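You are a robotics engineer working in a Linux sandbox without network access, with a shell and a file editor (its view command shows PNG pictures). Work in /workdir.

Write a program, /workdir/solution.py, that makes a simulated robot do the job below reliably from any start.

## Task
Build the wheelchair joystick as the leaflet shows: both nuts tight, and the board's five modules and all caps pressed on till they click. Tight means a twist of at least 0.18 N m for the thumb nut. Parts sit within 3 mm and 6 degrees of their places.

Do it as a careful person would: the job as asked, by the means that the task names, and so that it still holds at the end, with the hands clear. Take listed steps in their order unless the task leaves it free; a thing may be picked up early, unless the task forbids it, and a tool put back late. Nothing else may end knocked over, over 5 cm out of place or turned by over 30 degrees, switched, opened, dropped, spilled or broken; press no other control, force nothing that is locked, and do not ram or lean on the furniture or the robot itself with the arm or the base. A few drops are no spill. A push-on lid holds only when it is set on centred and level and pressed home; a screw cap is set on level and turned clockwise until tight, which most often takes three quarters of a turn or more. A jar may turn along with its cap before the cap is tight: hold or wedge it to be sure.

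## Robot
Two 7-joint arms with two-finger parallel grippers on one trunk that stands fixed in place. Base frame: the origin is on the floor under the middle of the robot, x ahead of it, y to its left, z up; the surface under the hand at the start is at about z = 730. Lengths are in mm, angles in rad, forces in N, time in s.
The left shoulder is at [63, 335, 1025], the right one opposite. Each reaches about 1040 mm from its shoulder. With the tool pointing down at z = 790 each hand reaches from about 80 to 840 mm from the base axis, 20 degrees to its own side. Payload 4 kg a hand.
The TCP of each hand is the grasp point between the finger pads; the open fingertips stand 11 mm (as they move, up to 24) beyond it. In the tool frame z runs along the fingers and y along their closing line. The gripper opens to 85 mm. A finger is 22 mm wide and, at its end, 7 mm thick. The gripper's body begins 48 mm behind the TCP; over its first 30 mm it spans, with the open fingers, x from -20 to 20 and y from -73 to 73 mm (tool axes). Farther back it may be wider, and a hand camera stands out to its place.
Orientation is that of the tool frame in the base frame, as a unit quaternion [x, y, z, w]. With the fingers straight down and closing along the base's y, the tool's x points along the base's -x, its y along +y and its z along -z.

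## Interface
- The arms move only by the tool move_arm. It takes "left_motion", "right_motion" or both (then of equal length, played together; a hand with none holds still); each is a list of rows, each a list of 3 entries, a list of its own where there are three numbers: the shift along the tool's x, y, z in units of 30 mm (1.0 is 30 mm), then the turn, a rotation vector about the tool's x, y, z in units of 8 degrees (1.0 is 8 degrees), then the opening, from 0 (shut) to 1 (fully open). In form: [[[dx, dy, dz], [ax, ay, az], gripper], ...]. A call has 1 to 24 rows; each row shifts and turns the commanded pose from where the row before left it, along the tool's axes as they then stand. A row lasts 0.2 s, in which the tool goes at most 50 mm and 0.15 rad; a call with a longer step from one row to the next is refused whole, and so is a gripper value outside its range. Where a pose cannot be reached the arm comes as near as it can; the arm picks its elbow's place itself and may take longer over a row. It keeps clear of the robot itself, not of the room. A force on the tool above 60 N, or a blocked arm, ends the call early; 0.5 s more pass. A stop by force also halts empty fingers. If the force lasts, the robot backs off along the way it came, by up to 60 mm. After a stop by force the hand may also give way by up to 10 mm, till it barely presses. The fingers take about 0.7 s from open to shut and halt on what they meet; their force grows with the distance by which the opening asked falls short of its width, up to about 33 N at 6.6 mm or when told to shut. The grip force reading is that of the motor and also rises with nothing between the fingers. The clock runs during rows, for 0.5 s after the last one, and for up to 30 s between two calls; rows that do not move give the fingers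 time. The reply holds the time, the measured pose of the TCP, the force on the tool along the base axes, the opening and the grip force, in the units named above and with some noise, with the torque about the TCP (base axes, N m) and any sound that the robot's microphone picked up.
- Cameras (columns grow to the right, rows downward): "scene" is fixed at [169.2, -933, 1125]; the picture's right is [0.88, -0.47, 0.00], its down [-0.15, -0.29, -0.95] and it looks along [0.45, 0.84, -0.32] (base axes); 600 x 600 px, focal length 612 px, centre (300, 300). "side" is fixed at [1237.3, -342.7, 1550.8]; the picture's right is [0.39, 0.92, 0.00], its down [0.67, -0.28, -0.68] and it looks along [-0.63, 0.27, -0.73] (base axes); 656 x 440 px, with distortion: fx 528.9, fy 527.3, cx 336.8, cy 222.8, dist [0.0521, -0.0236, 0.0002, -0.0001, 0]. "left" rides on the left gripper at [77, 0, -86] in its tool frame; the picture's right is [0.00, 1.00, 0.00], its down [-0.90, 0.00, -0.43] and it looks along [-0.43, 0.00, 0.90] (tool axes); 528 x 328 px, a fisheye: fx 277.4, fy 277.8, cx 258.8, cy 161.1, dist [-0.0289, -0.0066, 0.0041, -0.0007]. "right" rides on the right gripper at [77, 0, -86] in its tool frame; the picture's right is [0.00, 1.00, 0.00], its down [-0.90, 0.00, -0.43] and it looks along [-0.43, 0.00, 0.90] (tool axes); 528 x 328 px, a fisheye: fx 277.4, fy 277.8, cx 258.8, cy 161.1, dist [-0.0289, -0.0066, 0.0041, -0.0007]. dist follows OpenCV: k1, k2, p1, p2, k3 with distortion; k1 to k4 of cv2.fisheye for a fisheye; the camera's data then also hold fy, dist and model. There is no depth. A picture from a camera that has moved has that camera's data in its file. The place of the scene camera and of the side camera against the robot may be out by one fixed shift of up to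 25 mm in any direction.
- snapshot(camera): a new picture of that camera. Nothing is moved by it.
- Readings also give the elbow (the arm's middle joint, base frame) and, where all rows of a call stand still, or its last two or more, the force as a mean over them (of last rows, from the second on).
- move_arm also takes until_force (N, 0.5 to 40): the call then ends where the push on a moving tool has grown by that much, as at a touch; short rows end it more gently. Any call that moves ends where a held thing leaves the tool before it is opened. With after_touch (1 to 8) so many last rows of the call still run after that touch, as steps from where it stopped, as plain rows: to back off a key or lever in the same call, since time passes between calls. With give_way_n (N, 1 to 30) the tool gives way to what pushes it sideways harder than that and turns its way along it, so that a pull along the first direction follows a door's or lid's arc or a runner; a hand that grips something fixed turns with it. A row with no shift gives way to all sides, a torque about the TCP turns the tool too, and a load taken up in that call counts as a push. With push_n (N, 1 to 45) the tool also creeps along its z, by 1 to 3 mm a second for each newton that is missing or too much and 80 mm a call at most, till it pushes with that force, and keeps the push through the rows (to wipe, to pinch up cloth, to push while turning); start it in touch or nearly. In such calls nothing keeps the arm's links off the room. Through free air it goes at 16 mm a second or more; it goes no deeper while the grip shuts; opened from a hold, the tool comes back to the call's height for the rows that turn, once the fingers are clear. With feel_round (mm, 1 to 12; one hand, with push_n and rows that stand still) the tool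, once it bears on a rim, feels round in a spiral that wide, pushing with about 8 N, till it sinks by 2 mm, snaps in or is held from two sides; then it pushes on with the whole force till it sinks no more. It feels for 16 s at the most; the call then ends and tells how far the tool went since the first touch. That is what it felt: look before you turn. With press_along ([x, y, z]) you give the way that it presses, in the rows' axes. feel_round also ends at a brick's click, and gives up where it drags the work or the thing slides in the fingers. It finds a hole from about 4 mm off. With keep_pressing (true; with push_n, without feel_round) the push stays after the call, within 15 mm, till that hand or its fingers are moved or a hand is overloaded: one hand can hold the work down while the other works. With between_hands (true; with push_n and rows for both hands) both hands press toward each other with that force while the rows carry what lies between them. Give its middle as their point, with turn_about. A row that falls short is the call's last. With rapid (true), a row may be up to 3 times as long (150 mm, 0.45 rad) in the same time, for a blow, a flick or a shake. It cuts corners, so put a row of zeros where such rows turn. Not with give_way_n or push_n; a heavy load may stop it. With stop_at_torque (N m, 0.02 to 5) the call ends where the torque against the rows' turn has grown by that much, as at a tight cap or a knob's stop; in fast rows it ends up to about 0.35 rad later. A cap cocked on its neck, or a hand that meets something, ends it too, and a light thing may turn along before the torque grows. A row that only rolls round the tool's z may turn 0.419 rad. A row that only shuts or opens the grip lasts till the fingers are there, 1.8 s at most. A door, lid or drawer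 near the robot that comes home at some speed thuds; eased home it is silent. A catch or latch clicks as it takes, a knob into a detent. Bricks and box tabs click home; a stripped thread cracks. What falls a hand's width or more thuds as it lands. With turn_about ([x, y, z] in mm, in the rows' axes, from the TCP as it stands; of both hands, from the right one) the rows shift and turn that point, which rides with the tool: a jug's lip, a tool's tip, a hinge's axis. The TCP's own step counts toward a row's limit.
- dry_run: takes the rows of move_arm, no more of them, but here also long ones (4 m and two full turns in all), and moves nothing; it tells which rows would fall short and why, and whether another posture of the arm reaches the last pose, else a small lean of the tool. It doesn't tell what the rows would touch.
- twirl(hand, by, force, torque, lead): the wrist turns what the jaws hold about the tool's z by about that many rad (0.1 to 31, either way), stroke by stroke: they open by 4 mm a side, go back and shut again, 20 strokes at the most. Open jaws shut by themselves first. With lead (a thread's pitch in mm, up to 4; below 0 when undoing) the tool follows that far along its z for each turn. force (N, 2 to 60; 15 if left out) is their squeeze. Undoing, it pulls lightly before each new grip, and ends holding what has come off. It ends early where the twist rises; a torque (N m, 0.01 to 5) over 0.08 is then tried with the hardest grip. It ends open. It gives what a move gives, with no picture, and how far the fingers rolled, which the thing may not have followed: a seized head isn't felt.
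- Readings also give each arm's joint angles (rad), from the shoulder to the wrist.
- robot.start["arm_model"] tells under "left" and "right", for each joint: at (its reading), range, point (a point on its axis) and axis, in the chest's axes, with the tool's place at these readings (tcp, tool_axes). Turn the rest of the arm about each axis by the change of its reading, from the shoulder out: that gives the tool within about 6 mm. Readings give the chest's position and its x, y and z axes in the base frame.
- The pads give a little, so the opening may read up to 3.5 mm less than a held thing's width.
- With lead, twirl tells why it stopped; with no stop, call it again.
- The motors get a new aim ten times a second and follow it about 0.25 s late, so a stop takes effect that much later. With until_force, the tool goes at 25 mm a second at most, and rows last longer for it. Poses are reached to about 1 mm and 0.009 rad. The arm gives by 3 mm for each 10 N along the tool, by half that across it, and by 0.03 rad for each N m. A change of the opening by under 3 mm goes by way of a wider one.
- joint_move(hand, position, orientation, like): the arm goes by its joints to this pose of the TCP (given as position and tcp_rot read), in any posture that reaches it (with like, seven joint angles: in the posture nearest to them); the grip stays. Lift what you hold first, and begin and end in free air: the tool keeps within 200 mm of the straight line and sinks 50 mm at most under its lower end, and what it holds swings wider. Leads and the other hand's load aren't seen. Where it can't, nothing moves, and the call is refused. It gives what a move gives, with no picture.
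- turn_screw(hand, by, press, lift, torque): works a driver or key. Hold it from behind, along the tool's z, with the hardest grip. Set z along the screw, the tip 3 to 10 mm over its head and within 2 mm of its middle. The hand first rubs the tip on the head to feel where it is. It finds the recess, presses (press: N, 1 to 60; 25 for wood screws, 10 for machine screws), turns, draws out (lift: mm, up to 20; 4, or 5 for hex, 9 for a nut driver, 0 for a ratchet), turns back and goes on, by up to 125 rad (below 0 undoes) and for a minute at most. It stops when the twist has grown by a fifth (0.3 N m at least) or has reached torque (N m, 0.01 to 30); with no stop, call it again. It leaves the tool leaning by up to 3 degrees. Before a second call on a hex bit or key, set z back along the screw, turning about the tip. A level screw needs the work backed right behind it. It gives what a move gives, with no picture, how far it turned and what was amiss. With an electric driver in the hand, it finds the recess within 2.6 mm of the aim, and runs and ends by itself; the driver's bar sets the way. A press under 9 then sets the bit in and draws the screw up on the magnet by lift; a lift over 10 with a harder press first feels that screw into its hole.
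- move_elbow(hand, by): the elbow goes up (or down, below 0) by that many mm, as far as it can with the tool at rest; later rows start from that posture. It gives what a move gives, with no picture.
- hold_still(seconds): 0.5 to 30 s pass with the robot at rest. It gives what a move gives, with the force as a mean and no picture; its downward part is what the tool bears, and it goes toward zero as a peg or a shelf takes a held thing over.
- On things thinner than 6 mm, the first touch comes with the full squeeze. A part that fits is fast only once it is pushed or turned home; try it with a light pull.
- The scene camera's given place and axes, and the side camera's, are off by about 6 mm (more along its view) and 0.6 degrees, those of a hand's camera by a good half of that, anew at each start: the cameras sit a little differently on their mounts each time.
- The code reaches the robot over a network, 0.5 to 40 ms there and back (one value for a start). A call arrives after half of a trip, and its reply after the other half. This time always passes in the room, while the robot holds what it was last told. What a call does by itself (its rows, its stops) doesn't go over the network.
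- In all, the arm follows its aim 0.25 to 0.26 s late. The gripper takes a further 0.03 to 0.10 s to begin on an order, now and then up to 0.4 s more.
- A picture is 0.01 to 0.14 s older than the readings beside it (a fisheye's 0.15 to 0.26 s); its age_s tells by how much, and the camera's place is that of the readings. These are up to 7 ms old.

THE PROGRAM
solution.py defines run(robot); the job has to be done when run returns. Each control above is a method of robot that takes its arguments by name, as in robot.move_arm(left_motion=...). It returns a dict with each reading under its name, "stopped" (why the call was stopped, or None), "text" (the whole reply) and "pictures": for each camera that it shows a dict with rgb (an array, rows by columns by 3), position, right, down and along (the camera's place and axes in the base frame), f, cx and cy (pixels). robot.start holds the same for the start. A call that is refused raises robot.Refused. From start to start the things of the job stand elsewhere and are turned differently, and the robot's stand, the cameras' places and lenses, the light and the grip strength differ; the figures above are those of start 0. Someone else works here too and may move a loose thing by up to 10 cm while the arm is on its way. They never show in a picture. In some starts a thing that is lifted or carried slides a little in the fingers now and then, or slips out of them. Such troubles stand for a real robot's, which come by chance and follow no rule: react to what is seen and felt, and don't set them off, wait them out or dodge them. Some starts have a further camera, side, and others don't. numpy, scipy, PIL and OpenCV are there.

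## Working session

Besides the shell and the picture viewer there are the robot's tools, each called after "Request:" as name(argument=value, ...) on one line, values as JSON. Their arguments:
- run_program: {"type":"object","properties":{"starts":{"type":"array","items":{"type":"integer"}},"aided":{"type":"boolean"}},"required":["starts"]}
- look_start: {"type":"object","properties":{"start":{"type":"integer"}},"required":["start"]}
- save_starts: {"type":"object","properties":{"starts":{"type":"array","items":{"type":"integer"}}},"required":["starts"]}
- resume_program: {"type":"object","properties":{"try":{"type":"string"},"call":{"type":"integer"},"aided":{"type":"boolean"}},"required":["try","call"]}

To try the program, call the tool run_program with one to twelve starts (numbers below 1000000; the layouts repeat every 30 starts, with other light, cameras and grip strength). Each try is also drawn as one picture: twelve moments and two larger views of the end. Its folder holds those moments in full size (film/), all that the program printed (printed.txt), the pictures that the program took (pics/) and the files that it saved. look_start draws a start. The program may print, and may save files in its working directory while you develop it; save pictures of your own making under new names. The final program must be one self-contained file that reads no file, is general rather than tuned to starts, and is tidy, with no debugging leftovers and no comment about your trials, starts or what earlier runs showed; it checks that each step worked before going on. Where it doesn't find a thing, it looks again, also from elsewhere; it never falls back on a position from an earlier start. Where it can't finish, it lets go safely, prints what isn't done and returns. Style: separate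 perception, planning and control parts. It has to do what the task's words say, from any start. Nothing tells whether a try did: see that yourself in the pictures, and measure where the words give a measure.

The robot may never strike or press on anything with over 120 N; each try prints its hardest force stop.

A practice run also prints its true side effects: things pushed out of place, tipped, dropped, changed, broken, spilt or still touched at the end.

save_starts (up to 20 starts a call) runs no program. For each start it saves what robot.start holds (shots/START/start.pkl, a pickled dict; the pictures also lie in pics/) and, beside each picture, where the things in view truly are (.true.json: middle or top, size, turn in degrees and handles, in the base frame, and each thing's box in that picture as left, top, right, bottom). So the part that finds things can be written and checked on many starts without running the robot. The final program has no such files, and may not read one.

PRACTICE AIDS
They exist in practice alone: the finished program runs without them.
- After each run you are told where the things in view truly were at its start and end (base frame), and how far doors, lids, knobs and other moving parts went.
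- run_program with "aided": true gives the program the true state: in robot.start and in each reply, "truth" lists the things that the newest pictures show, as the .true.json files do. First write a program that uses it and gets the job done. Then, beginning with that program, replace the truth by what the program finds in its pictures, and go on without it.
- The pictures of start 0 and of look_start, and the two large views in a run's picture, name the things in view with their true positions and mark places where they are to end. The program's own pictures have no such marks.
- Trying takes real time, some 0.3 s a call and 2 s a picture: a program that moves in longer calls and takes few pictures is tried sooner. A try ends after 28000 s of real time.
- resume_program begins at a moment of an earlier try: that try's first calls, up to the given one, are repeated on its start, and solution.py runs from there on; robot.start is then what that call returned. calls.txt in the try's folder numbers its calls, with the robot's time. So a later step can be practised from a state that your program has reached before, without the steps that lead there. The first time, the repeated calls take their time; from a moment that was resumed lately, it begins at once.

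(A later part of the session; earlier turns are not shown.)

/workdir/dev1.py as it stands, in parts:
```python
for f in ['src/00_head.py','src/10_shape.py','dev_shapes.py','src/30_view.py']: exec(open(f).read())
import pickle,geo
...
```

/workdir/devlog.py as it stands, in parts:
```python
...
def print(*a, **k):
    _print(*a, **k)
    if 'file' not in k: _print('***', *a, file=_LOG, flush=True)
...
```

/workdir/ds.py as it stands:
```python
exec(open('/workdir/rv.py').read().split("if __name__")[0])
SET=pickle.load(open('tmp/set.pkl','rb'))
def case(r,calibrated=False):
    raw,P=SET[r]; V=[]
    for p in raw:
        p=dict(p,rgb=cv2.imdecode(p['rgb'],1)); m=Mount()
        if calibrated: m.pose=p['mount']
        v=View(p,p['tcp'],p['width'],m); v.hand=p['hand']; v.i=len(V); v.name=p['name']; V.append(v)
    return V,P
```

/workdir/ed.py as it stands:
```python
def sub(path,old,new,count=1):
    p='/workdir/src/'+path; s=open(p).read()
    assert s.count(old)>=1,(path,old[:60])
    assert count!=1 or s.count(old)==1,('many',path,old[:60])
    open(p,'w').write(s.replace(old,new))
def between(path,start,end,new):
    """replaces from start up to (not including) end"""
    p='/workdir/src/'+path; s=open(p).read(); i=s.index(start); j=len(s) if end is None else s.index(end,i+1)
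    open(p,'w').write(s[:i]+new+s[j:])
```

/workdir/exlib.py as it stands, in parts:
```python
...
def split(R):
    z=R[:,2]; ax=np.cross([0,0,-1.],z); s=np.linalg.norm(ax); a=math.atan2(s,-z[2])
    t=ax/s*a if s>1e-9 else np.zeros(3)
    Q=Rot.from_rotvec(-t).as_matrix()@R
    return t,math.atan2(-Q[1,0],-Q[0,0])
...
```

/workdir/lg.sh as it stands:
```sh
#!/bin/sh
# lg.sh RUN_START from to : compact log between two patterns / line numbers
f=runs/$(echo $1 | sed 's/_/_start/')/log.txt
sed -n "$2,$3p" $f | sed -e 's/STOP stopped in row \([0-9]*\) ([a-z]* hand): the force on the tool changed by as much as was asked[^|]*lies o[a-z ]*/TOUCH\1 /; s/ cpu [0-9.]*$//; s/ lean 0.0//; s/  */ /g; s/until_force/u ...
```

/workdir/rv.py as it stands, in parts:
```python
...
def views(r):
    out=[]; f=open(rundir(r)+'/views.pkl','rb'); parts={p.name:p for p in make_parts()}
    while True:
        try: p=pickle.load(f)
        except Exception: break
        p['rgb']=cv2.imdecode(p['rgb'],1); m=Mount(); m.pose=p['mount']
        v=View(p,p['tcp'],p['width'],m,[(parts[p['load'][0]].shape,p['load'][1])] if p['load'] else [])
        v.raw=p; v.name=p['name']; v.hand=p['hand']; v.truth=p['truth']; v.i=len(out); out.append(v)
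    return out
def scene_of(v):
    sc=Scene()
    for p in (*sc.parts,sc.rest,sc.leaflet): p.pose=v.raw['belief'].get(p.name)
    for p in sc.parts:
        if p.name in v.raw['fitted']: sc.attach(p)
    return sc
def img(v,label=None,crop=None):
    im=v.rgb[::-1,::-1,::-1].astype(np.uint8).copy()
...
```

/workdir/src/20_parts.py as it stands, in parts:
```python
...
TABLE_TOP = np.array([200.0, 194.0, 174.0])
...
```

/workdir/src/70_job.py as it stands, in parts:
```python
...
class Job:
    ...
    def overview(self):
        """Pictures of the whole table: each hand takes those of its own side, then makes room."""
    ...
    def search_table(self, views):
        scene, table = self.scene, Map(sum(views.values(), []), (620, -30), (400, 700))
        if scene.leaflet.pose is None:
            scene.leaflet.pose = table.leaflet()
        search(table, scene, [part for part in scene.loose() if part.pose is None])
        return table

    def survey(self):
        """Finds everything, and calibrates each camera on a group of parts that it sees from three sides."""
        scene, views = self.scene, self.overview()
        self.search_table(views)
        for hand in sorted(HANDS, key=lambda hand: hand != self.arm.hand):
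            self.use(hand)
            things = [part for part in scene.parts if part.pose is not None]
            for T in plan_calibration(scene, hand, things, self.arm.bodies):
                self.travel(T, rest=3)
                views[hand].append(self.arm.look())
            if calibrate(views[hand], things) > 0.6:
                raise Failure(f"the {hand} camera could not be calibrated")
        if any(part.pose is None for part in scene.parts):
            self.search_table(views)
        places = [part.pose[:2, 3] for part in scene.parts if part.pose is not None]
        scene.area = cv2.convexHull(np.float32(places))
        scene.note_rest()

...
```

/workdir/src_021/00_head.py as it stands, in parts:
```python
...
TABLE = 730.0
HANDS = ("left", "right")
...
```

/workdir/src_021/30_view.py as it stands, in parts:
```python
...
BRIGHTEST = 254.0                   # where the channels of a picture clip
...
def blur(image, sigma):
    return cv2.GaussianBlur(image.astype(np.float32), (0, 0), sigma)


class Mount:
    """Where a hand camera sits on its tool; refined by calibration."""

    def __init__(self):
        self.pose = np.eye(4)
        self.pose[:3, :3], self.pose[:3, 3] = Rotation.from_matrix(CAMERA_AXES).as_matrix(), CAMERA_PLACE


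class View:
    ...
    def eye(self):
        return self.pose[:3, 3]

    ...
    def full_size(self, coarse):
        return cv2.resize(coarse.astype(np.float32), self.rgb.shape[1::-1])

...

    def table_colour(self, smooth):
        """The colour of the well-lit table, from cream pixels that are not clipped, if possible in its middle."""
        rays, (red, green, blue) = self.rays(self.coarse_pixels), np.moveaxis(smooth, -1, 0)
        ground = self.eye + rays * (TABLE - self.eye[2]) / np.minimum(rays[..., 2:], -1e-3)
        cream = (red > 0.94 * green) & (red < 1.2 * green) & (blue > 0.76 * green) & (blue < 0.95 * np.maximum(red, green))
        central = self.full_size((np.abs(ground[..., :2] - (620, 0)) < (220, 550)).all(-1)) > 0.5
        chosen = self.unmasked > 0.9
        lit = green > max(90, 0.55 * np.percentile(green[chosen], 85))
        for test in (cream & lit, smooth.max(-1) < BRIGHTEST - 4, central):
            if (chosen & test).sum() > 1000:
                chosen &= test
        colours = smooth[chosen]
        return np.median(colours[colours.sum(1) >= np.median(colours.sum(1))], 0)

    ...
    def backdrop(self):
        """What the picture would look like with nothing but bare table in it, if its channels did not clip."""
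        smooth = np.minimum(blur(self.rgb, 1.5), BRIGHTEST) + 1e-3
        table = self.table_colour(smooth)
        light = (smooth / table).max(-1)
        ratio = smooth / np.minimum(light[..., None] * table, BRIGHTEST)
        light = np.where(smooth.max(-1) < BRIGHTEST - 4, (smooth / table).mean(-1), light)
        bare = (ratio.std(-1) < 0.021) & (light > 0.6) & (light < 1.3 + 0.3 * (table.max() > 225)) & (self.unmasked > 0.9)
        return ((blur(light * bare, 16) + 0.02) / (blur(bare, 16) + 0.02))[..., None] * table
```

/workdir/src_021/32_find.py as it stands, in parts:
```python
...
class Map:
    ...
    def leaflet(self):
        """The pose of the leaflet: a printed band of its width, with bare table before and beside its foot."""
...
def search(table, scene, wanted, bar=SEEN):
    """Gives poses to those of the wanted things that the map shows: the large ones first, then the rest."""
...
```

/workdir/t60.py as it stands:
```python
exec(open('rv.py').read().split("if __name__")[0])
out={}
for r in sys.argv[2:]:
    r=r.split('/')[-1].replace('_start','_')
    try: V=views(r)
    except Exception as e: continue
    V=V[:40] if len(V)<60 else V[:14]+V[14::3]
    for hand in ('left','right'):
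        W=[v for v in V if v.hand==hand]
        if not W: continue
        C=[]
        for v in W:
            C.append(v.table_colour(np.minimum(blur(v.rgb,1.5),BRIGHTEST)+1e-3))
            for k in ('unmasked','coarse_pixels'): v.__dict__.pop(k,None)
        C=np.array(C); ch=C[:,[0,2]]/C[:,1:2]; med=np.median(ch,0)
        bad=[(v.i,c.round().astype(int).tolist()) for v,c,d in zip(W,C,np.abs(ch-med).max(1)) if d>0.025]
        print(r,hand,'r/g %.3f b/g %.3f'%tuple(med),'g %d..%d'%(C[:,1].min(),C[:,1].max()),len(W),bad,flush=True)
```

```bash
cd /workdir; export OMP_NUM_THREADS=1 OPENBLAS_NUM_THREADS=1; cp -r src src_023; cat ed.py; cat > e1.py <<'EOF'
from ed import *
sub('30_view.py','''    """Where a hand camera sits on its tool; refined by calibration."""

    def __init__(self):
        self.pose = np.eye(4)
''','''    """Where a hand camera sits on its tool, and the tint that the table has in its pictures; both are calibrated."""

    def __init__(self):
        self.pose, self.tint = np.eye(4), TABLE_TOP[::2] / TABLE_TOP[1]
''')
between('30_view.py','    def table_colour(self, smooth):','        light = (smooth / table).max(-1)','''    def table_colours(self, smooth, tolerance):
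        """The colours of well-lit pixels of about the table's tint; if possible not clipped, and from its middle."""
        rays, green, chosen = self.rays(self.coarse_pixels), smooth[..., 1], self.unmasked > 0.9
        ground = self.eye + rays * (TABLE - self.eye[2]) / np.minimum(rays[..., 2:], -1e-3)
        central = self.full_size((np.abs(ground[..., :2] - (580, 0)) < (220, 500)).all(-1)) > 0.5
        tinted = (np.abs(smooth[..., ::2] / green[..., None] - self.mount.tint) < tolerance).all(-1)
        lit = green > max(90, 0.55 * np.percentile(green[chosen], 85))
        for test in (tinted & lit, smooth.max(-1) < BRIGHTEST - 4, central):
            if (chosen & test).sum() > 1000:
                chosen &= test
        return smooth[chosen]

    def smooth(self):
        return np.minimum(blur(self.rgb, 1.5), BRIGHTEST) + 1e-3

    @cached_property
    def backdrop(self):
        """What the picture would look like with nothing but bare table in it, if its channels did not clip."""
        smooth = self.smooth()
        colours = self.table_colours(smooth, 0.045)
        table = np.median(colours[colours.sum(1) >= np.median(colours.sum(1))], 0)
''')
s=open('src/30_view.py').read()
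s+='''

def calibrate_tint(views):
    """Takes the commonest tint in a camera's pictures of the whole table for the table's."""
    colours = np.vstack([view.table_colours(view.smooth(), 0.25) for view in views])
    counts, reds, blues = np.histogram2d(*(colours[:, ::2] / colours[:, 1:2]).T, 120, ((0.7, 1.3), (0.6, 1.2)))
    i, j = np.unravel_index(blur(counts, 3).argmax(), counts.shape)
    views[0].mount.tint = np.array([reds[i:i + 2].mean(), blues[j:j + 2].mean()])
'''
open('src/30_view.py','w').write(s)
sub('70_job.py','''        if scene.leaflet.pose is None:
            scene.leaflet.pose = table.leaflet()
''','''        scene.leaflet.pose = table.leaflet()
''')
sub('70_job.py','''        scene, views = self.scene, self.overview()
        self.search_table(views)
''','''        scene, views = self.scene, self.overview()
        for hand in HANDS:
            calibrate_tint(views[hand])
        self.search_table(views)
''')
EOF
python3 e1.py; sed -n '/def table_colours/,$p' src/30_view.py; cat dev.py; cat mk.sh; cat devlog.py
```

```text
def sub(path,old,new,count=1):
    p='/workdir/src/'+path; s=open(p).read()
    assert s.count(old)>=1,(path,old[:60])
    assert count!=1 or s.count(old)==1,('many',path,old[:60])
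    open(p,'w').write(s.replace(old,new))
def between(path,start,end,new):
    """replaces from start up to (not including) end"""
    p='/workdir/src/'+path; s=open(p).read(); i=s.index(start); j=len(s) if end is None else s.index(end,i+1)
    open(p,'w').write(s[:i]+new+s[j:])
    def table_colours(self, smooth, tolerance):
        """The colours of well-lit pixels of about the table's tint; if possible not clipped, and from its middle."""
        rays, green, chosen = self.rays(self.coarse_pixels), smooth[..., 1], self.unmasked > 0.9
        ground = self.eye + rays * (TABLE - self.eye[2]) / np.minimum(rays[..., 2:], -1e-3)
        central = self.full_size((np.abs(ground[..., :2] - (580, 0)) < (220, 500)).all(-1)) > 0.5
        tinted = (np.abs(smooth[..., ::2] / green[..., None] - self.mount.tint) < tolerance).all(-1)
        lit = green > max(90, 0.55 * np.percentile(green[chosen], 85))
        for test in (tinted & lit, smooth.max(-1) < BRIGHTEST - 4, central):
            if (chosen & test).sum() > 1000:
                chosen &= test
        return smooth[chosen]

    def smooth(self):
        return np.minimum(blur(self.rgb, 1.5), BRIGHTEST) + 1e-3

    @cached_property
    def backdrop(self):
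        """What the picture would look like with nothing but bare table in it, if its channels did not clip."""
        smooth = self.smooth()
        colours = self.table_colours(smooth, 0.045)
        table = np.median(colours[colours.sum(1) >= np.median(colours.sum(1))], 0)
        light = (smooth / table).max(-1)
        ratio = smooth / np.minimum(light[..., None] * table, BRIGHTEST)
        light = np.where(smooth.max(-1) < BRIGHTEST - 4, (smooth / table).mean(-1), light)
        bare = (ratio.std(-1) < 0.021) & (light > 0.6) & (light < 1.3 + 0.3 * (table.max() > 225)) & (self.unmasked > 0.9)
        return ((blur(light * bare, 16) + 0.02) / (blur(bare, 16) + 0.02))[..., None] * table


def calibrate_tint(views):
    """Takes the commonest tint in a camera's pictures of the whole table for the table's."""
    colours = np.vstack([view.table_colours(view.smooth(), 0.25) for view in views])
    counts, reds, blues = np.histogram2d(*(colours[:, ::2] / colours[:, 1:2]).T, 120, ((0.7, 1.3), (0.6, 1.2)))
    i, j = np.unravel_index(blur(counts, 3).argmax(), counts.shape)
    views[0].mount.tint = np.array([reds[i:i + 2].mean(), blues[j:j + 2].mean()])
import glob as _g
for f in sorted(_g.glob('/workdir/src/*.py')): exec(compile(open(f).read(),f,'exec'))
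import pickle,geo,time,sys
np.set_printoptions(precision=3,suppress=True,linewidth=160)
_s=open('/workdir/dev1.py').read(); exec(_s[_s.index('def overlay'):])
NAMES={'joystick base':'base','joystick cover':'cover','plug-in fuse':'fuse','stick gaiter':'gaiter','goalpost handle':'handle'}
def tpose(t): return pose(*t['centre'][:2],t['foot_top_z'][0],np.radians(t['yaw']))
def allpx(v): 
    U,V=np.meshgrid(np.arange(528.),np.arange(328.)); return np.stack([U,V],-1)
def draw(v,scene):
    px=allpx(v); d,c,o=render(scene,v.eye,v.rays(px.reshape(-1,2))); return c.reshape(328,528,3),o.reshape(328,528)
#!/bin/sh
# mk.sh [dev]: builds solution.py
cd /workdir; python3 - "$@" <<'P'
import sys,glob
s='\n\n'.join(open(f).read().rstrip('\n')+'\n' for f in sorted(glob.glob('src/*.py')))
if len(sys.argv)>1:
    s+=open('devlog.py').read().replace("exec(open('/workdir/spies.py').read())",open('spies.py').read())
    for f in sys.argv[2:]: s+='\n'+open(f).read()
open('solution.py','w').write(s); print(len(s.splitlines()),'lines')
P


# ---------------------------------------------------------------- development logging
import pickle as _pk, sys as _sys, time as _time, traceback as _tb
_LOG = open('log.txt', 'w'); _PICS = open('views.pkl', 'wb'); _MOVES = open('moves.pkl', 'wb'); _S = dict(job=None, n=0, calls=0, t=0)
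def log(*a):
    print(*a, file=_LOG, flush=True)
def _where(skip=2):
    f = _sys._getframe(skip); names = []
    while f and len(names) < 6:
        n = f.f_code.co_name
        if n in ('build', '_build', 'run', 'assemble'): break
        if n not in ('play', 'advance_part', '_wrapped', 'call', '<genexpr>', '_chaos_play', '_chaos_look', '_chaos_advance'): names.append(n)
        f = f.f_back
    return '.'.join(names[::-1])
def _f(v, n=1): return '[' + ' '.join('%.*f' % (n, x) for x in v) + ']'
class _Robot:
    def __init__(s, r): s.r = r; s.start = r.start; s.Refused = r.Refused
    def __getattr__(s, name):
        def call(**kw):
            rep = getattr(s.r, name)(**kw); _S['calls'] += 1
            h = 'left' if 'left_motion' in kw or kw.get('camera') == 'left' or kw.get('hand') == 'left' else 'right'
            _S['t'] = rep.get('t', _S['t'])
            if name == 'snapshot':
                job = _S['job']; arm = job.arms.get(kw['camera']); sc = job.scene; pic = dict(rep['pictures'][kw['camera']])
                pic['rgb'] = cv2.imencode('.png', pic['rgb'])[1]
                if arm:
                    pic.update(tcp=arm.reading('position'), width=min(85., arm.width), hand=h, name=_where(), truth=rep.get('truth', []), t=_S['t'], call=_S['calls'],
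                           mount=arm.mount.pose.copy(), load=(arm.load.part.name, arm.load.hold.copy()) if arm.load else None,
                           belief={p.name: p.pose for p in (*sc.parts, sc.rest, sc.leaflet)}, fitted=[p.name for p in sc.parts if p.fitted])
                    _pk.dump(pic, _PICS); _PICS.flush()
                log('#%d t%.0f PIC %d %s %s' % (_S['calls'], _S['t'], _S['n'], h, _where())); _S['n'] += 1; _S['truth'] = rep.get('truth', [])
            else:
                _pk.dump(dict(name=name, kw=kw, where=_where(), hand=h, aim=_S.get('aim'), rep={k: v for k, v in rep.items() if k not in ('pictures',)}), _MOVES); _MOVES.flush()
                o = ' '.join('%s=%s' % (k, round(v, 2) if isinstance(v, float) else v) for k, v in kw.items() if 'motion' not in k)
                extra = [l for l in rep['text'].splitlines() if l.startswith('heard') or 'short' in l or 'felt' in l]
                R = Rotation.from_quat(rep[h + '_tcp_rot']).as_matrix()
                log('#%d t%.0f %s %s r%d %s p%s y%.2f w%.1f F%s Tz%.2f %s %s' % (_S['calls'], _S['t'], h[0], _where(), len(kw.get(h + '_motion', [])), o, _f(rep[h + '_position']) + (' e' + _f(rep[h + '_position'] - _S['aim'][:3, 3]) if _S.get('aim') is not None and np.linalg.norm(rep[h + '_position'] - _S['aim'][:3, 3]) < 15 else ''),
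                    math.atan2(-R[1, 0], -R[0, 0]), rep[h + '_gripper_width'], _f(rep.get(h + '_mean force', rep[h + '_wrist_force'])), rep[h + '_wrist_torque'][2],
                    'STOP ' + rep['stopped'][:150] if rep['stopped'] else '', ' | '.join(extra)[:300]))
            return rep
        return call
def _spy(name, show):
    old = globals()[name]
    def _wrapped(*a, **k):
        t = _time.process_time(); out = old(*a, **k)
        try: log('   >', name, show(out, *a, **k), 'cpu %.1f' % (_time.process_time() - t))
        except Exception as e: log('   >', name, 'logerr', repr(e))
        return out
    globals()[name] = _wrapped
def _p(T): return 'None' if T is None else '%s yaw %.1f lean %.1f' % (_f(T[:3, 3]), math.degrees(yaw_of(T)), math.degrees(lean_of(T)))
def _true(T):
    if T is None: return ''
    t = min(_S.get('truth') or [None], key=lambda t: t and math.dist(t['centre'][:2], T[:2, 3]) + 0.3 * abs(t['foot_top_z'][0] - T[2, 3]))
    return '' if t is None else 'TRUE %s %s z%.0f yaw %.0f tilt %.0f' % (t['name'], _f(t['centre'][:2], 0), t['foot_top_z'][0], t['yaw'], t['tilt'])
exec(open('/workdir/spies.py').read())
_print = print
def print(*a, **k):
    _print(*a, **k)
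    if 'file' not in k: _print('***', *a, file=_LOG, flush=True)
_init = Job.__init__
def _job_init(self, robot): _init(self, robot); _S['job'] = self
Job.__init__ = _job_init
_rows = Arm.rows
def _arm_rows(self, poses, step): _S['aim'] = poses[-1]; return _rows(self, poses, step)
Arm.rows = _arm_rows
_run = run
def run(robot):
    try: _run(_Robot(robot))
    except Exception: print(_tb.format_exc())
    print('time %.0f calls %d pics %d cpu %.0f' % (_S['t'], _S['calls'], _S['n'], _time.process_time()))
```

```bash
cd /workdir; export OMP_NUM_THREADS=1 OPENBLAS_NUM_THREADS=1; python3 - <<'EOF'
s=open('rv.py').read()
s=s.replace("""out.append(v)
    return out
""","""out.append(v)
    tints(out); return out
def tints(V):
    for hand in HANDS:
        W=[v for v in V if v.hand==hand]
        if W:
            calibrate_tint(W[:3])
            for v in W: v.mount.tint=W[0].mount.tint
""")
open('rv.py','w').write(s)
s=open('ds.py').read().replace("    return V,P","    tints(V); return V,P"); open('ds.py','w').write(s)
s=open('t60.py').read()
s=s.replace("C.append(v.table_colour(np.minimum(blur(v.rgb,1.5),BRIGHTEST)+1e-3))","c=v.table_colours(v.smooth(),0.045); C.append(np.median(c[c.sum(1)>=np.median(c.sum(1))],0))")
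s=s.replace("'g %d..%d'","'dtint',(W[0].mount.tint-med).round(3),'g %d..%d'").replace("d>0.025","d>0.02")
open('t60.py','w').write(s)
EOF
(python3 t60.py x runs/021_* runs/023_* runs/017_* > tmp/o1.txt &  python3 t60.py x runs/019_* runs/020_* runs/018_* > tmp/o2.txt; wait); cut -c1-250 tmp/o1.txt tmp/o2.txt | python3 -c "
import sys,re
n=0
for l in sys.stdin:
    d=[abs(float(x)) for x in re.search(r'dtint \[(.*?)\]',l).group(1).split()]; n+=1
    if max(d)>0.01 or not l.strip().endswith('[]'): print(l.strip())
print(n)"; ./lg.sh 023_63 '/Fitted the centring/' '/base was not found/' 200 | tail -150
```

```text
021_118 left r/g 1.000 b/g 0.873 dtint [-0.042 -0.001] g 199..254 16 [(1, [254, 254, 227]), (2, [235, 245, 214]), (3, [232, 243, 213]), (23, [191, 199, 178]), (35, [235, 246, 215]), (47, [254, 254, 228]), (56, [254, 254, 228])]
023_118 left r/g 1.000 b/g 0.882 dtint [-0.042 -0.01 ] g 221..254 21 [(2, [234, 245, 214]), (3, [232, 243, 213]), (10, [254, 254, 219]), (12, [229, 240, 210]), (16, [236, 246, 216]), (18, [254, 254, 229]), (19, [254, 254, 231]), (21, [243, 221, 187])
018_60 left r/g 1.044 b/g 0.905 dtint [-0.002  0.002] g 196..236 13 [(34, [210, 196, 176])]
104
```

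```bash
cd /workdir; export OMP_NUM_THREADS=1 OPENBLAS_NUM_THREADS=1; python3 rv.py 023_118:1,2,3,10,4,7; grep -n "" runs/023_start63/log.txt | sed -n '/cover has been/,$p' | cut -c1-210 | head -120
```

```text
69:*** Setback: the cover has been moved.
70:#53 t140 l recover.set_opening r1  p[780.3 203.2 821.8] e[-0.9 -1.6 0.8] y-2.91 w82.7 F[0.1 -0.2 -0.1] Tz0.04  
71:#54 t142 l recover.withdraw.move r5  p[766.1 200.3 846.7] e[0.2 0.5 -1.2] y-2.91 w82.7 F[-0.1 -0.2 -0.2] Tz0.00  
72:#55 t142 l seek.look_round.looks.travel.move r1  p[765.5 200.6 862.5] e[-0.6 0.3 0.4] y-2.91 w82.7 F[0.3 -0.4 -0.7] Tz0.01  
73:#56 t145 l seek.look_round.looks.travel.move r8  p[754.7 214.0 908.2] e[0.3 0.0 -0.3] y3.14 w85.0 F[-0.1 0.0 0.4] Tz-0.01  
74:#57 t145 PIC 17 left seek.look_round.looks.look
75:   > search 
76:        cover [824.6 221.4 730.0] yaw -169.5 lean 0.0 TRUE joystick cover [824 221] z730 yaw -168 tilt 0 cpu 18.0
77:   > plan_transfer cover left cost 1.0 open 74.0 ferry to [548 30] cpu 6.7
78:#58 t170 l size_up.travel.move r1  p[754.7 214.0 908.3] e[0.0 0.0 0.1] y3.14 w85.0 F[0.1 0.0 0.2] Tz-0.01  
79:#59 t172 l size_up.travel.move r7  p[787.5 215.2 818.7] e[1.7 1.0 -2.3] y-2.96 w74.3 F[0.0 -0.0 -0.2] Tz-0.02  
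80:#60 t172 PIC 18 left size_up.look
81:   > locate cover [824.8 221.0 730.0] yaw -168.0 lean 0.0 moved [0.2 -0.4] TRUE joystick cover [824 221] z730 yaw -168 tilt 0 cpu 0.4
82:   > review [] cpu 0.0
83:   > plan_transfer cover left cost 1.0 open 74.0 ferry to [548 29] cpu 6.1
84:#61 t180 l pick.travel.move r5  p[803.4 216.4 790.6] e[-0.3 -0.1 0.9] y-2.93 w74.3 F[0.1 -0.1 -0.6] Tz0.01  
85:#62 t182 l pick.advance r5 until_force=4 p[813.3 218.2 771.7] e[-0.6 -0.5 0.2] y-2.93 w74.3 F[1.0 0.0 -0.4] Tz-0.02  
86:#63 t183 l pick.move r4  p[814.6 219.1 770.0] e[-0.7 0.1 1.1] y-2.94 w74.3 F[0.1 0.1 0.3] Tz-0.01  
87:#64 t183 PIC 19 left pick.look
88:   > still_there cover True score 0.97 off [-0.1 -0.0] cpu 0.3
89:#65 t185 l pick.set_opening r2  p[814.7 219.1 769.9] e[-0.6 0.1 1.0] y-2.94 w59.7 F[0.0 -0.1 0.3] Tz0.05  
90:#66 t186 l pick.move r3  p[814.5 218.8 791.3] e[-0.2 -0.3 -0.6] y-2.94 w59.7 F[-0.7 -0.5 -1.6] Tz-0.06  
91:#67 t193 l set_down.travel.move r24  p[548.3 48.3 828.1] y1.97 w59.7 F[-0.2 -0.5 -1.1] Tz-0.02  
92:#68 t194 l set_down.travel.move r5  p[548.9 28.7 799.0] e[0.9 -0.8 0.1] y1.79 w59.7 F[0.5 0.1 -1.5] Tz0.00  
93:#69 t198 l set_down.advance r13 until_force=3 p[548.1 29.0 770.0] e[0.1 -0.5 9.1] y1.78 w59.7 F[0.3 -0.6 0.3] Tz-0.04 STOP stopped in row 12 (left hand): the force on the tool changed by as much as was asked
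94:#70 t199 l set_down.let_go.set_opening r2  p[548.1 29.1 770.0] e[0.1 -0.4 9.1] y1.78 w74.1 F[0.0 -0.1 0.1] Tz0.00  
95:#71 t200 l set_down.withdraw.move r6  p[542.3 57.7 821.6] e[0.6 -0.7 -0.4] y1.78 w74.1 F[-0.3 0.4 0.0] Tz0.01  
96:   > plan_transfer cover right cost 0.0 open 74.0  cpu 0.0
97:#72 t204 l size_up.use.park.travel.move r15  p[398.3 520.2 980.0] e[-1.7 0.2 0.0] y2.21 w74.1 F[0.5 0.8 0.6] Tz0.03  
98:#73 t205 r size_up.travel.move r1  p[400.2 -520.2 978.6] e[-0.1 -0.1 0.0] y-2.20 w85.2 F[0.1 0.2 -0.3] Tz0.00  
99:#74 t210 r size_up.travel.move r21  p[549.5 24.7 824.3] e[0.5 -0.2 -1.6] y1.78 w74.4 F[0.1 -0.0 -0.0] Tz0.00  
100:#75 t210 PIC 20 right size_up.look
101:   > locate cover [549.5 19.3 730.0] yaw 101.9 lean 0.0 moved [-0.5 -0.7] TRUE joystick cover [550 19] z730 yaw 102 tilt 0 cpu 0.3
102:   > review [] cpu 0.1
103:   > plan_transfer cover right cost 0.0 open 74.0  cpu 0.0
104:#76 t212 r pick.travel.move r5  p[548.3 24.9 787.3] e[-0.2 0.7 0.4] y1.78 w74.4 F[0.5 -0.1 -0.7] Tz0.00  
105:#77 t213 r pick.advance r4 until_force=4 p[548.1 23.8 769.7] e[-0.4 -0.4 0.8] y1.78 w74.4 F[-0.2 -0.6 0.0] Tz0.04  
106:#78 t214 r pick.move r4  p[548.0 23.5 765.6] e[-0.5 -0.7 -0.3] y1.77 w74.4 F[0.1 0.1 0.1] Tz0.01  
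107:#79 t214 PIC 21 right pick.look
108:   > still_there cover True score 0.97 off [0.1 0.5] cpu 0.3
109:#80 t216 r pick.set_opening r2  p[548.0 23.5 765.8] e[-0.5 -0.7 -0.1] y1.77 w60.4 F[-0.0 0.1 -0.3] Tz0.02  
110:#81 t217 r pick.move r2  p[548.1 24.0 788.7] e[0.1 0.5 0.9] y1.77 w60.0 F[-0.6 1.0 -0.3] Tz0.01  
111:#82 t223 r seat.aim.travel.move r24  p[532.5 -40.4 808.0] y-1.88 w60.0 F[0.4 0.1 -1.8] Tz0.02  
112:#83 t225 r seat.aim.travel.move r8  p[531.8 -46.5 872.4] e[1.0 -0.5 0.2] y-1.61 w60.0 F[-0.1 -0.1 -0.5] Tz0.05  
113:#84 t225 PIC 22 right seat.aim.look
114:   > locate base [654.9 -46.1 730.0] yaw -92.4 lean 0.0 moved [0.7 -0.1] TRUE joystick base [654 -46] z730 yaw -92 tilt 0 cpu 0.5
115:   > measure_seat cover off [0.00 0.00 0.00] [654.9 -46.1 740.4] yaw -92.4 lean 0.0 cpu 0.0
116:#85 t230 r seat.travel.move r13  p[655.0 -51.3 891.1] e[0.3 -0.6 0.3] y-1.61 w60.0 F[0.2 0.1 -1.0] Tz-0.04  
117:#86 t231 r seat.advance r3 until_force=4 p[654.5 -49.9 876.2] e[-0.2 0.8 -0.8] y-1.62 w60.0 F[0.5 -0.1 -0.9] Tz0.00  
118:#87 t232 r seat.settle.move r3  p[654.7 -51.5 876.5] e[0.0 -0.8 -0.5] y-1.61 w60.0 F[0.2 0.0 -1.1] Tz0.05  
119:#88 t233 r seat.settle.move r3  p[654.3 -50.0 878.3] e[-0.4 0.7 1.3] y-1.61 w60.0 F[-0.2 0.2 -1.0] Tz-0.02  
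120:#89 t238 r seat.lower.touch_down.advance r24 until_force=2.5 p[653.4 -49.9 817.0] y-1.61 w60.0 F[0.2 0.4 -1.3] Tz-0.01  
121:#90 t242 r seat.lower.touch_down.advance r16 until_force=2.5 p[654.2 -49.6 778.7] e[-0.5 1.1 -1.3] y-1.61 w60.0 F[0.5 -0.6 -1.0] Tz-0.03 STOP stopped in row 16 (right hand): the force on the tool changed by
122:#91 t244 r seat.lower.push.advance r8 until_force=5 p[654.3 -49.6 778.3] e[0.1 0.0 8.3] y-1.61 w60.0 F[-0.5 0.5 0.3] Tz0.02 STOP stopped in row 4 (right hand): the force on the tool changed by as much as wa
123:#92 t247 r seat.lower.wiggle_in.press r13 push_n=8 p[654.7 -49.1 778.2] e[0.5 0.5 8.2] y-1.61 w60.0 F[-0.5 -0.3 8.3] Tz0.06  
124:#93 t247 r seat.lower.wiggle_in.press r1  p[654.0 -49.7 778.2] e[-0.2 -0.1 8.2] y-1.61 w60.0 F[1.1 1.5 2.6] Tz0.03  
125:#94 t263 r seat.lower.feel_in.press r2 push_n=8 feel_round=5 p[646.5 -58.5 777.9] e[-7.7 -8.9 7.9] y-1.57 w60.0 F[0.6 0.1 6.5] Tz-0.12  
126:#95 t264 r seat.lower.feel_in.press r1  p[644.4 -59.3 778.5] y-1.57 w60.0 F[6.1 1.7 1.2] Tz-0.24  
127:#96 t267 r seat.withdraw.move r9  p[640.9 -60.6 878.4] e[-3.4 -0.6 -1.1] y-1.56 w60.0 F[-0.0 0.1 -1.0] Tz0.00  
128:#97 t270 r seat.aim.travel.move r13  p[532.0 -45.1 869.6] e[0.5 0.4 -2.6] y-1.61 w60.0 F[-0.4 -0.1 -0.6] Tz0.01  
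129:#98 t270 PIC 23 right seat.aim.look
130:   > locate base None moved   cpu 0.4
131:#99 t273 r aim.seek.look_round.looks.travel.move r10  p[656.4 -47.2 921.4] e[1.5 -1.1 1.4] y-1.57 w60.0 F[-0.2 0.0 -0.9] Tz0.03  
132:#100 t273 PIC 24 right seat.aim.seek.look_round.looks.look
133:   > search 
134:        base None  cpu 4.3
135:#101 t283 r aim.seek.look_round.looks.travel.move r24  p[653.5 -45.2 919.3] e[-1.4 0.9 -0.7] y2.10 w60.0 F[-0.1 0.3 -0.8] Tz0.03  
136:#102 t283 PIC 25 right seat.aim.seek.look_round.looks.look
137:   > search 
138:        base None  cpu 4.1
139:*** Setback: the base is not where it was.
140:#103 t289 r recover.withdraw.move r4  p[652.6 -44.7 933.7] e[-0.9 0.5 -0.6] y2.10 w60.0 F[-0.1 -0.1 -1.0] Tz-0.01  
141:#104 t292 r recover.set_down.travel.move r12  p[650.1 -36.7 796.7] e[1.0 -1.1 1.1] y1.79 w60.0 F[2.7 1.0 3.9] Tz0.30  
142:#105 t293 r recover.set_down.advance r14 until_force=3 p[650.5 -36.6 794.6] y1.79 w60.0 F[2.4 0.4 -0.7] Tz0.27 STOP stopped in row 3 (right hand): the force on the tool changed by as much as was asked; the 
143:#106 t294 r recover.set_down.let_go.set_opening r2  p[649.8 -37.2 794.1] y1.77 w74.3 F[0.5 -0.1 -0.2] Tz-0.04  
144:#107 t296 r recover.set_down.withdraw.move r6  p[650.0 -35.3 853.8] e[0.2 2.1 -0.3] y1.77 w74.3 F[-0.3 -0.1 0.4] Tz-0.03  
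145:#108 t297 r seek.look_round.looks.travel.move r1  p[650.4 -36.7 876.2] e[0.4 -1.4 0.3] y1.77 w74.3 F[-0.6 -0.2 -0.4] Tz0.01  
146:#109 t299 r seek.look_round.looks.travel.move r7  p[655.6 -46.0 920.5] e[0.7 0.1 0.5] y2.10 w85.2 F[-0.1 -0.0 0.1] Tz0.02  
147:#110 t299 PIC 26 right seek.look_round.looks.look
148:   > search 
149:        base None  cpu 5.2
150:#111 t310 r seek.look_round.looks.travel.move r24  p[654.4 -45.6 920.2] e[-0.5 0.5 0.2] y-1.57 w85.2 F[0.0 0.0 0.1] Tz0.00  
151:#112 t310 PIC 27 right seek.look_round.looks.look
152:   > search 
153:        base None  cpu 5.3
154:#113 t319 r seek.park.travel.move r15  p[398.5 -519.5 979.8] e[-1.5 0.5 -0.2] y-2.20 w85.2 F[-0.1 -0.4 1.1] Tz0.00  
155:#114 t322 r seek.overview.travel.move r10  p[543.3 -418.6 1059.2] e[3.3 1.4 -0.8] y-1.57 w85.2 F[0.1 0.1 0.3] Tz-0.01  
156:#115 t322 PIC 28 right seek.overview.look
157:#116 t322 l seek.overview.travel.move r1  p[398.5 521.5 985.7] e[0.3 1.1 -0.0] y2.20 w74.1 F[0.1 0.1 0.7] Tz0.00  
158:#117 t327 l seek.overview.travel.move r18  p[519.5 -40.8 1062.1] e[-0.5 -0.8 2.1] y1.57 w85.2 F[0.1 -0.7 0.2] Tz-0.03  
159:#118 t327 PIC 29 left seek.overview.look
160:#119 t329 l seek.overview.travel.move r11  p[581.0 190.0 1059.1] e[1.0 0.0 -0.9] y1.57 w85.2 F[0.1 -0.3 0.1] Tz0.00  
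161:#120 t329 PIC 30 left seek.overview.look
162:#121 t332 l seek.overview.travel.move r11  p[539.3 423.1 1063.4] e[-0.7 3.1 3.4] y1.57 w85.2 F[-0.1 0.1 -0.0] Tz0.02  
163:#122 t332 PIC 31 left seek.overview.look
164:#123 t335 r seek.overview.travel.move r11  p[580.8 -190.4 1062.2] e[0.8 -0.4 2.2] y-1.57 w85.2 F[0.1 0.4 -0.1] Tz-0.01  
165:#124 t335 PIC 32 right seek.overview.look
166:#125 t338 r seek.overview.travel.move r11  p[515.6 38.9 1061.4] e[-4.4 -1.1 1.4] y-1.57 w85.2 F[0.2 0.1 0.1] Tz0.00  
167:#126 t338 PIC 33 right seek.overview.look
168:   > search 
169:        base None  cpu 11.4
170:#127 t366 r look_round.looks.use.park.travel.move r16  p[402.5 -520.3 977.3] e[2.5 -0.3 -2.7] y-2.19 w85.2 F[-0.1 0.1 0.3] Tz-0.02  
171:#128 t369 l seek.look_round.looks.travel.move r11  p[645.2 378.9 838.3] e[2.7 1.4 -1.7] y1.57 w85.2 F[0.2 -0.1 -0.5] Tz0.00  
172:#129 t369 PIC 34 left seek.look_round.looks.look
173:   > search 
174:        base None  cpu 3.3
175:#130 t378 l seek.look_round.looks.travel.move r24  p[640.5 374.1 839.8] e[-2.0 -3.4 -0.2] y-2.09 w85.2 F[-0.1 0.1 -0.1] Tz0.02  
176:#131 t378 PIC 35 left seek.look_round.looks.look
177:   > search 
178:        base None  cpu 3.8
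179:#132 t386 l seek.look_round.looks.travel.move r16  p[613.3 -59.3 831.9] e[-2.8 -0.8 -1.4] y3.14 w85.2 F[0.4 0.0 -0.7] Tz-0.04  
180:#133 t386 PIC 36 left seek.look_round.looks.look
181:   > search 
182:        base None  cpu 4.6
183:#134 t395 l seek.look_round.looks.travel.move r20  p[656.7 -20.9 833.7] e[2.9 -0.2 0.4] y1.57 w85.2 F[-0.1 -0.4 -0.6] Tz0.04  
184:#135 t395 PIC 37 left seek.look_round.looks.look
185:   > search 
186:        base None  cpu 4.9
187:#136 t403 l seek.look_round.looks.travel.move r11  p[662.2 72.8 834.4] e[-1.4 0.1 1.1] y2.09 w85.2 F[-0.1 -0.2 -0.6] Tz-0.01  
188:#137 t403 PIC 38 left seek.look_round.looks.look
```

View /workdir/tmp/a.png

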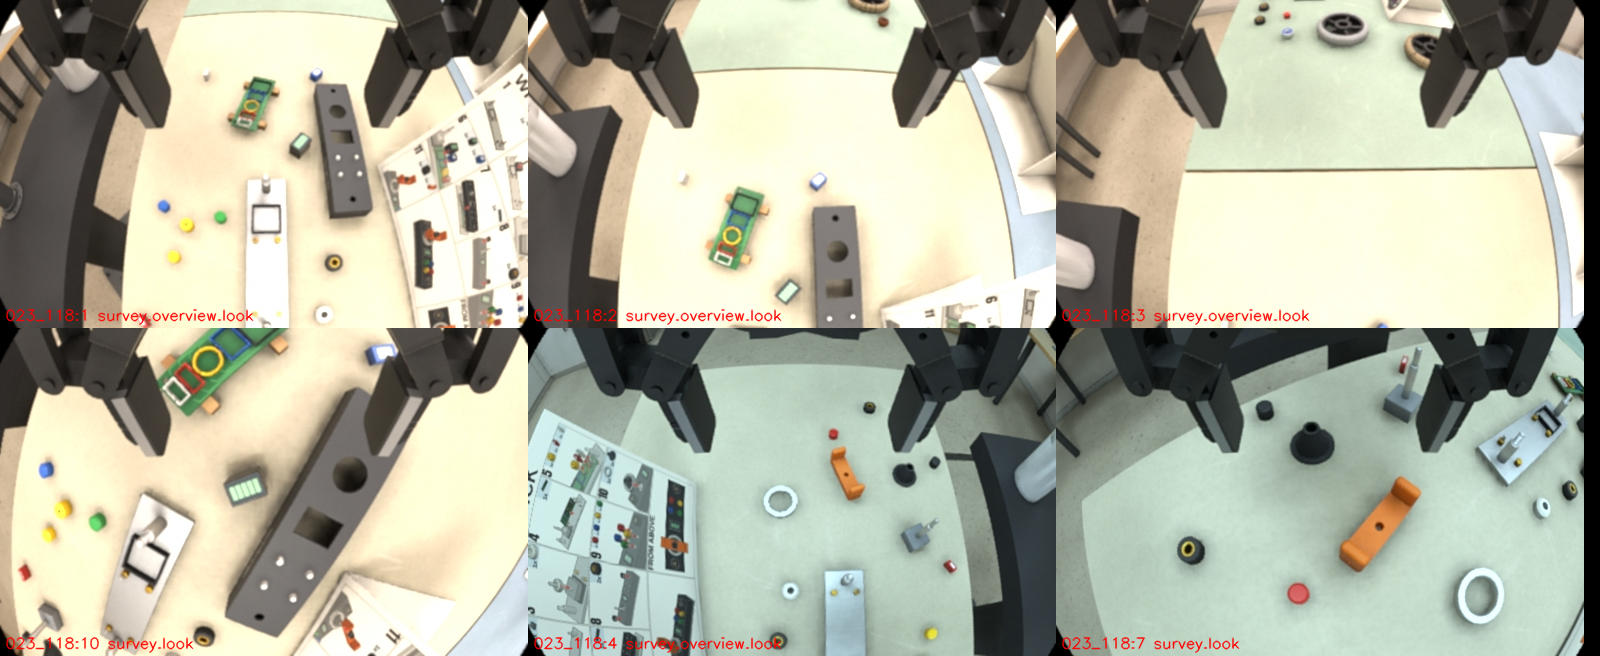

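```bash
cd /workdir; export OMP_NUM_THREADS=1 OPENBLAS_NUM_THREADS=1; cat > e1.py <<'EOF'
from ed import *
sub('30_view.py','''        self.pose, self.tint = np.eye(4), TABLE_TOP[::2] / TABLE_TOP[1]
''','''        self.pose, self.tint = np.eye(4), TABLE_TOP / TABLE_TOP[1]
''')
sub('30_view.py','''class Mount:''','''def as_table(colours, table):
    """How much light table of that colour would need to look like colours, and how unlike them it would still be."""
    light = (colours / table).max(-1)
    misfit = (colours / np.minimum(light[..., None] * table, BRIGHTEST)).std(-1)
    return np.where(colours.max(-1) < BRIGHTEST - 4, (colours / table).mean(-1), light), misfit


class Mount:''')
between('30_view.py','    def table_colours(self, smooth, tolerance):',None,'''    def smooth(self):
        return np.minimum(blur(self.rgb, 1.5), BRIGHTEST) + 1e-3

    def central(self):
        """The pixels that look towards the middle of the table."""
        rays = self.rays(self.coarse_pixels)
        ground = self.eye + rays * (TABLE - self.eye[2]) / np.minimum(rays[..., 2:], -1e-3)
        return self.full_size((np.abs(ground[..., :2] - (580, 0)) < (220, 450)).all(-1)) * self.unmasked > 0.9

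    def table_colour(self, smooth):
        """The colour of the well-lit table, from pixels of about its tint that are not clipped."""
        light, misfit = as_table(smooth, self.mount.tint)
        chosen, whole = self.unmasked > 0.9, smooth.max(-1) < BRIGHTEST - 4
        lit = light > max(90, 0.55 * np.percentile(light[chosen], 85))
        for test in (lit & (misfit < 0.021), whole, self.central()):
            if (chosen & test).sum() > 1000:
                chosen &= test
        chosen &= light >= np.median(light[chosen])
        return np.median(np.where(whole[chosen, None], smooth[chosen], light[chosen, None] * self.mount.tint), 0)

    @cached_property
    def backdrop(self):
        """What the picture would look like with nothing but bare table in it, if its channels did not clip."""
        smooth = self.smooth()
        table = self.table_colour(smooth)
        light, misfit = as_table(smooth, table)
        bare = (misfit < 0.021) & (light > 0.6) & (light < 1.3 + 0.3 * (table.max() > 225)) & (self.unmasked > 0.9)
        return ((blur(light * bare, 16) + 0.02) / (blur(bare, 16) + 0.02))[..., None] * table


def calibrate_tint(views):
    """Takes the commonest tint of what is bright, but not clipped, in a camera's overviews for the table's."""
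    colours = np.vstack([view.smooth()[view.central()] for view in views])
    colours = colours[(colours[:, 1] > 0.65 * np.median(colours[:, 1])) & (colours.max(1) < BRIGHTEST - 4)]
    counts, reds, blues = np.histogram2d(*(colours[:, ::2] / colours[:, 1:2]).T, 120, ((0.7, 1.3), (0.6, 1.2)))
    i, j = np.unravel_index(blur(counts, 3).argmax(), counts.shape)
    views[0].mount.tint = np.array([reds[i:i + 2].mean(), 1, blues[j:j + 2].mean()])
''')
EOF
python3 e1.py; python3 - <<'EOF'
s=open('t60.py').read()
s=s.replace("c=v.table_colours(v.smooth(),0.045); C.append(np.median(c[c.sum(1)>=np.median(c.sum(1))],0))","C.append(v.table_colour(v.smooth()))")
s=s.replace("(W[0].mount.tint-med)","(W[0].mount.tint[::2]-med)").replace("len(W),bad","'sd',ch.std(0).round(3),len(W),bad")
open('t60.py','w').write(s)
EOF
(python3 t60.py x runs/021_* runs/023_* runs/017_* runs/016_* > tmp/o1.txt &  python3 t60.py x runs/019_* runs/020_* runs/018_* > tmp/o2.txt; wait); cut -c1-250 tmp/o1.txt tmp/o2.txt | python3 -c "
import sys,re
n=0
for l in sys.stdin:
    d=[abs(float(x)) for x in re.search(r'dtint \[(.*?)\]',l).group(1).split()]; n+=1
    if max(d)>0.007 or not l.strip().endswith('[]') or '_118' in l or n%15==0: print(l.strip())
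print(n)"; python3 rv.py 023_63:22,23,24,25,26,27
```

```text
021_118 left r/g 1.094 b/g 0.842 dtint [-0.007  0.   ] g 199..226 sd [0.01  0.003] 16 [(3, [224, 199, 168]), (35, [231, 206, 173])]
021_118 right r/g 0.896 b/g 0.924 dtint [ 0.002 -0.002] g 182..221 sd [0.001 0.001] 29 []
021_119 left r/g 1.051 b/g 0.884 dtint [-0.004  0.004] g 189..233 sd [0.003 0.003] 19 []
023_118 left r/g 1.091 b/g 0.844 dtint [-0.003 -0.001] g 197..228 sd [0.01  0.004] 21 [(3, [223, 199, 168]), (12, [221, 197, 166])]
023_118 right r/g 0.896 b/g 0.925 dtint [ 0.002 -0.002] g 203..222 sd [0.001 0.001] 9 []
017_4 left r/g 1.001 b/g 0.886 dtint [0.001 0.002] g 165..208 sd [0.001 0.003] 12 []
016_12 left r/g 1.041 b/g 0.909 dtint [-0.003 -0.002] g 150..225 sd [0.009 0.001] 26 [(128, [175, 164, 150]), (137, [161, 151, 137]), (140, [168, 157, 143])]
019_62 right r/g 1.001 b/g 0.891 dtint [ 0.001 -0.004] g 223..245 sd [0.001 0.006] 18 []
019_80 left r/g 1.082 b/g 0.927 dtint [0. 0.] g 176..216 sd [0.001 0.001] 15 []
020_310 right r/g 1.036 b/g 0.868 dtint [ 0.001 -0.   ] g 161..192 sd [0.001 0.002] 55 []
018_77 left r/g 1.088 b/g 0.864 dtint [-0.001 -0.001] g 173..183 sd [0.001 0.001] 8 []
112
```

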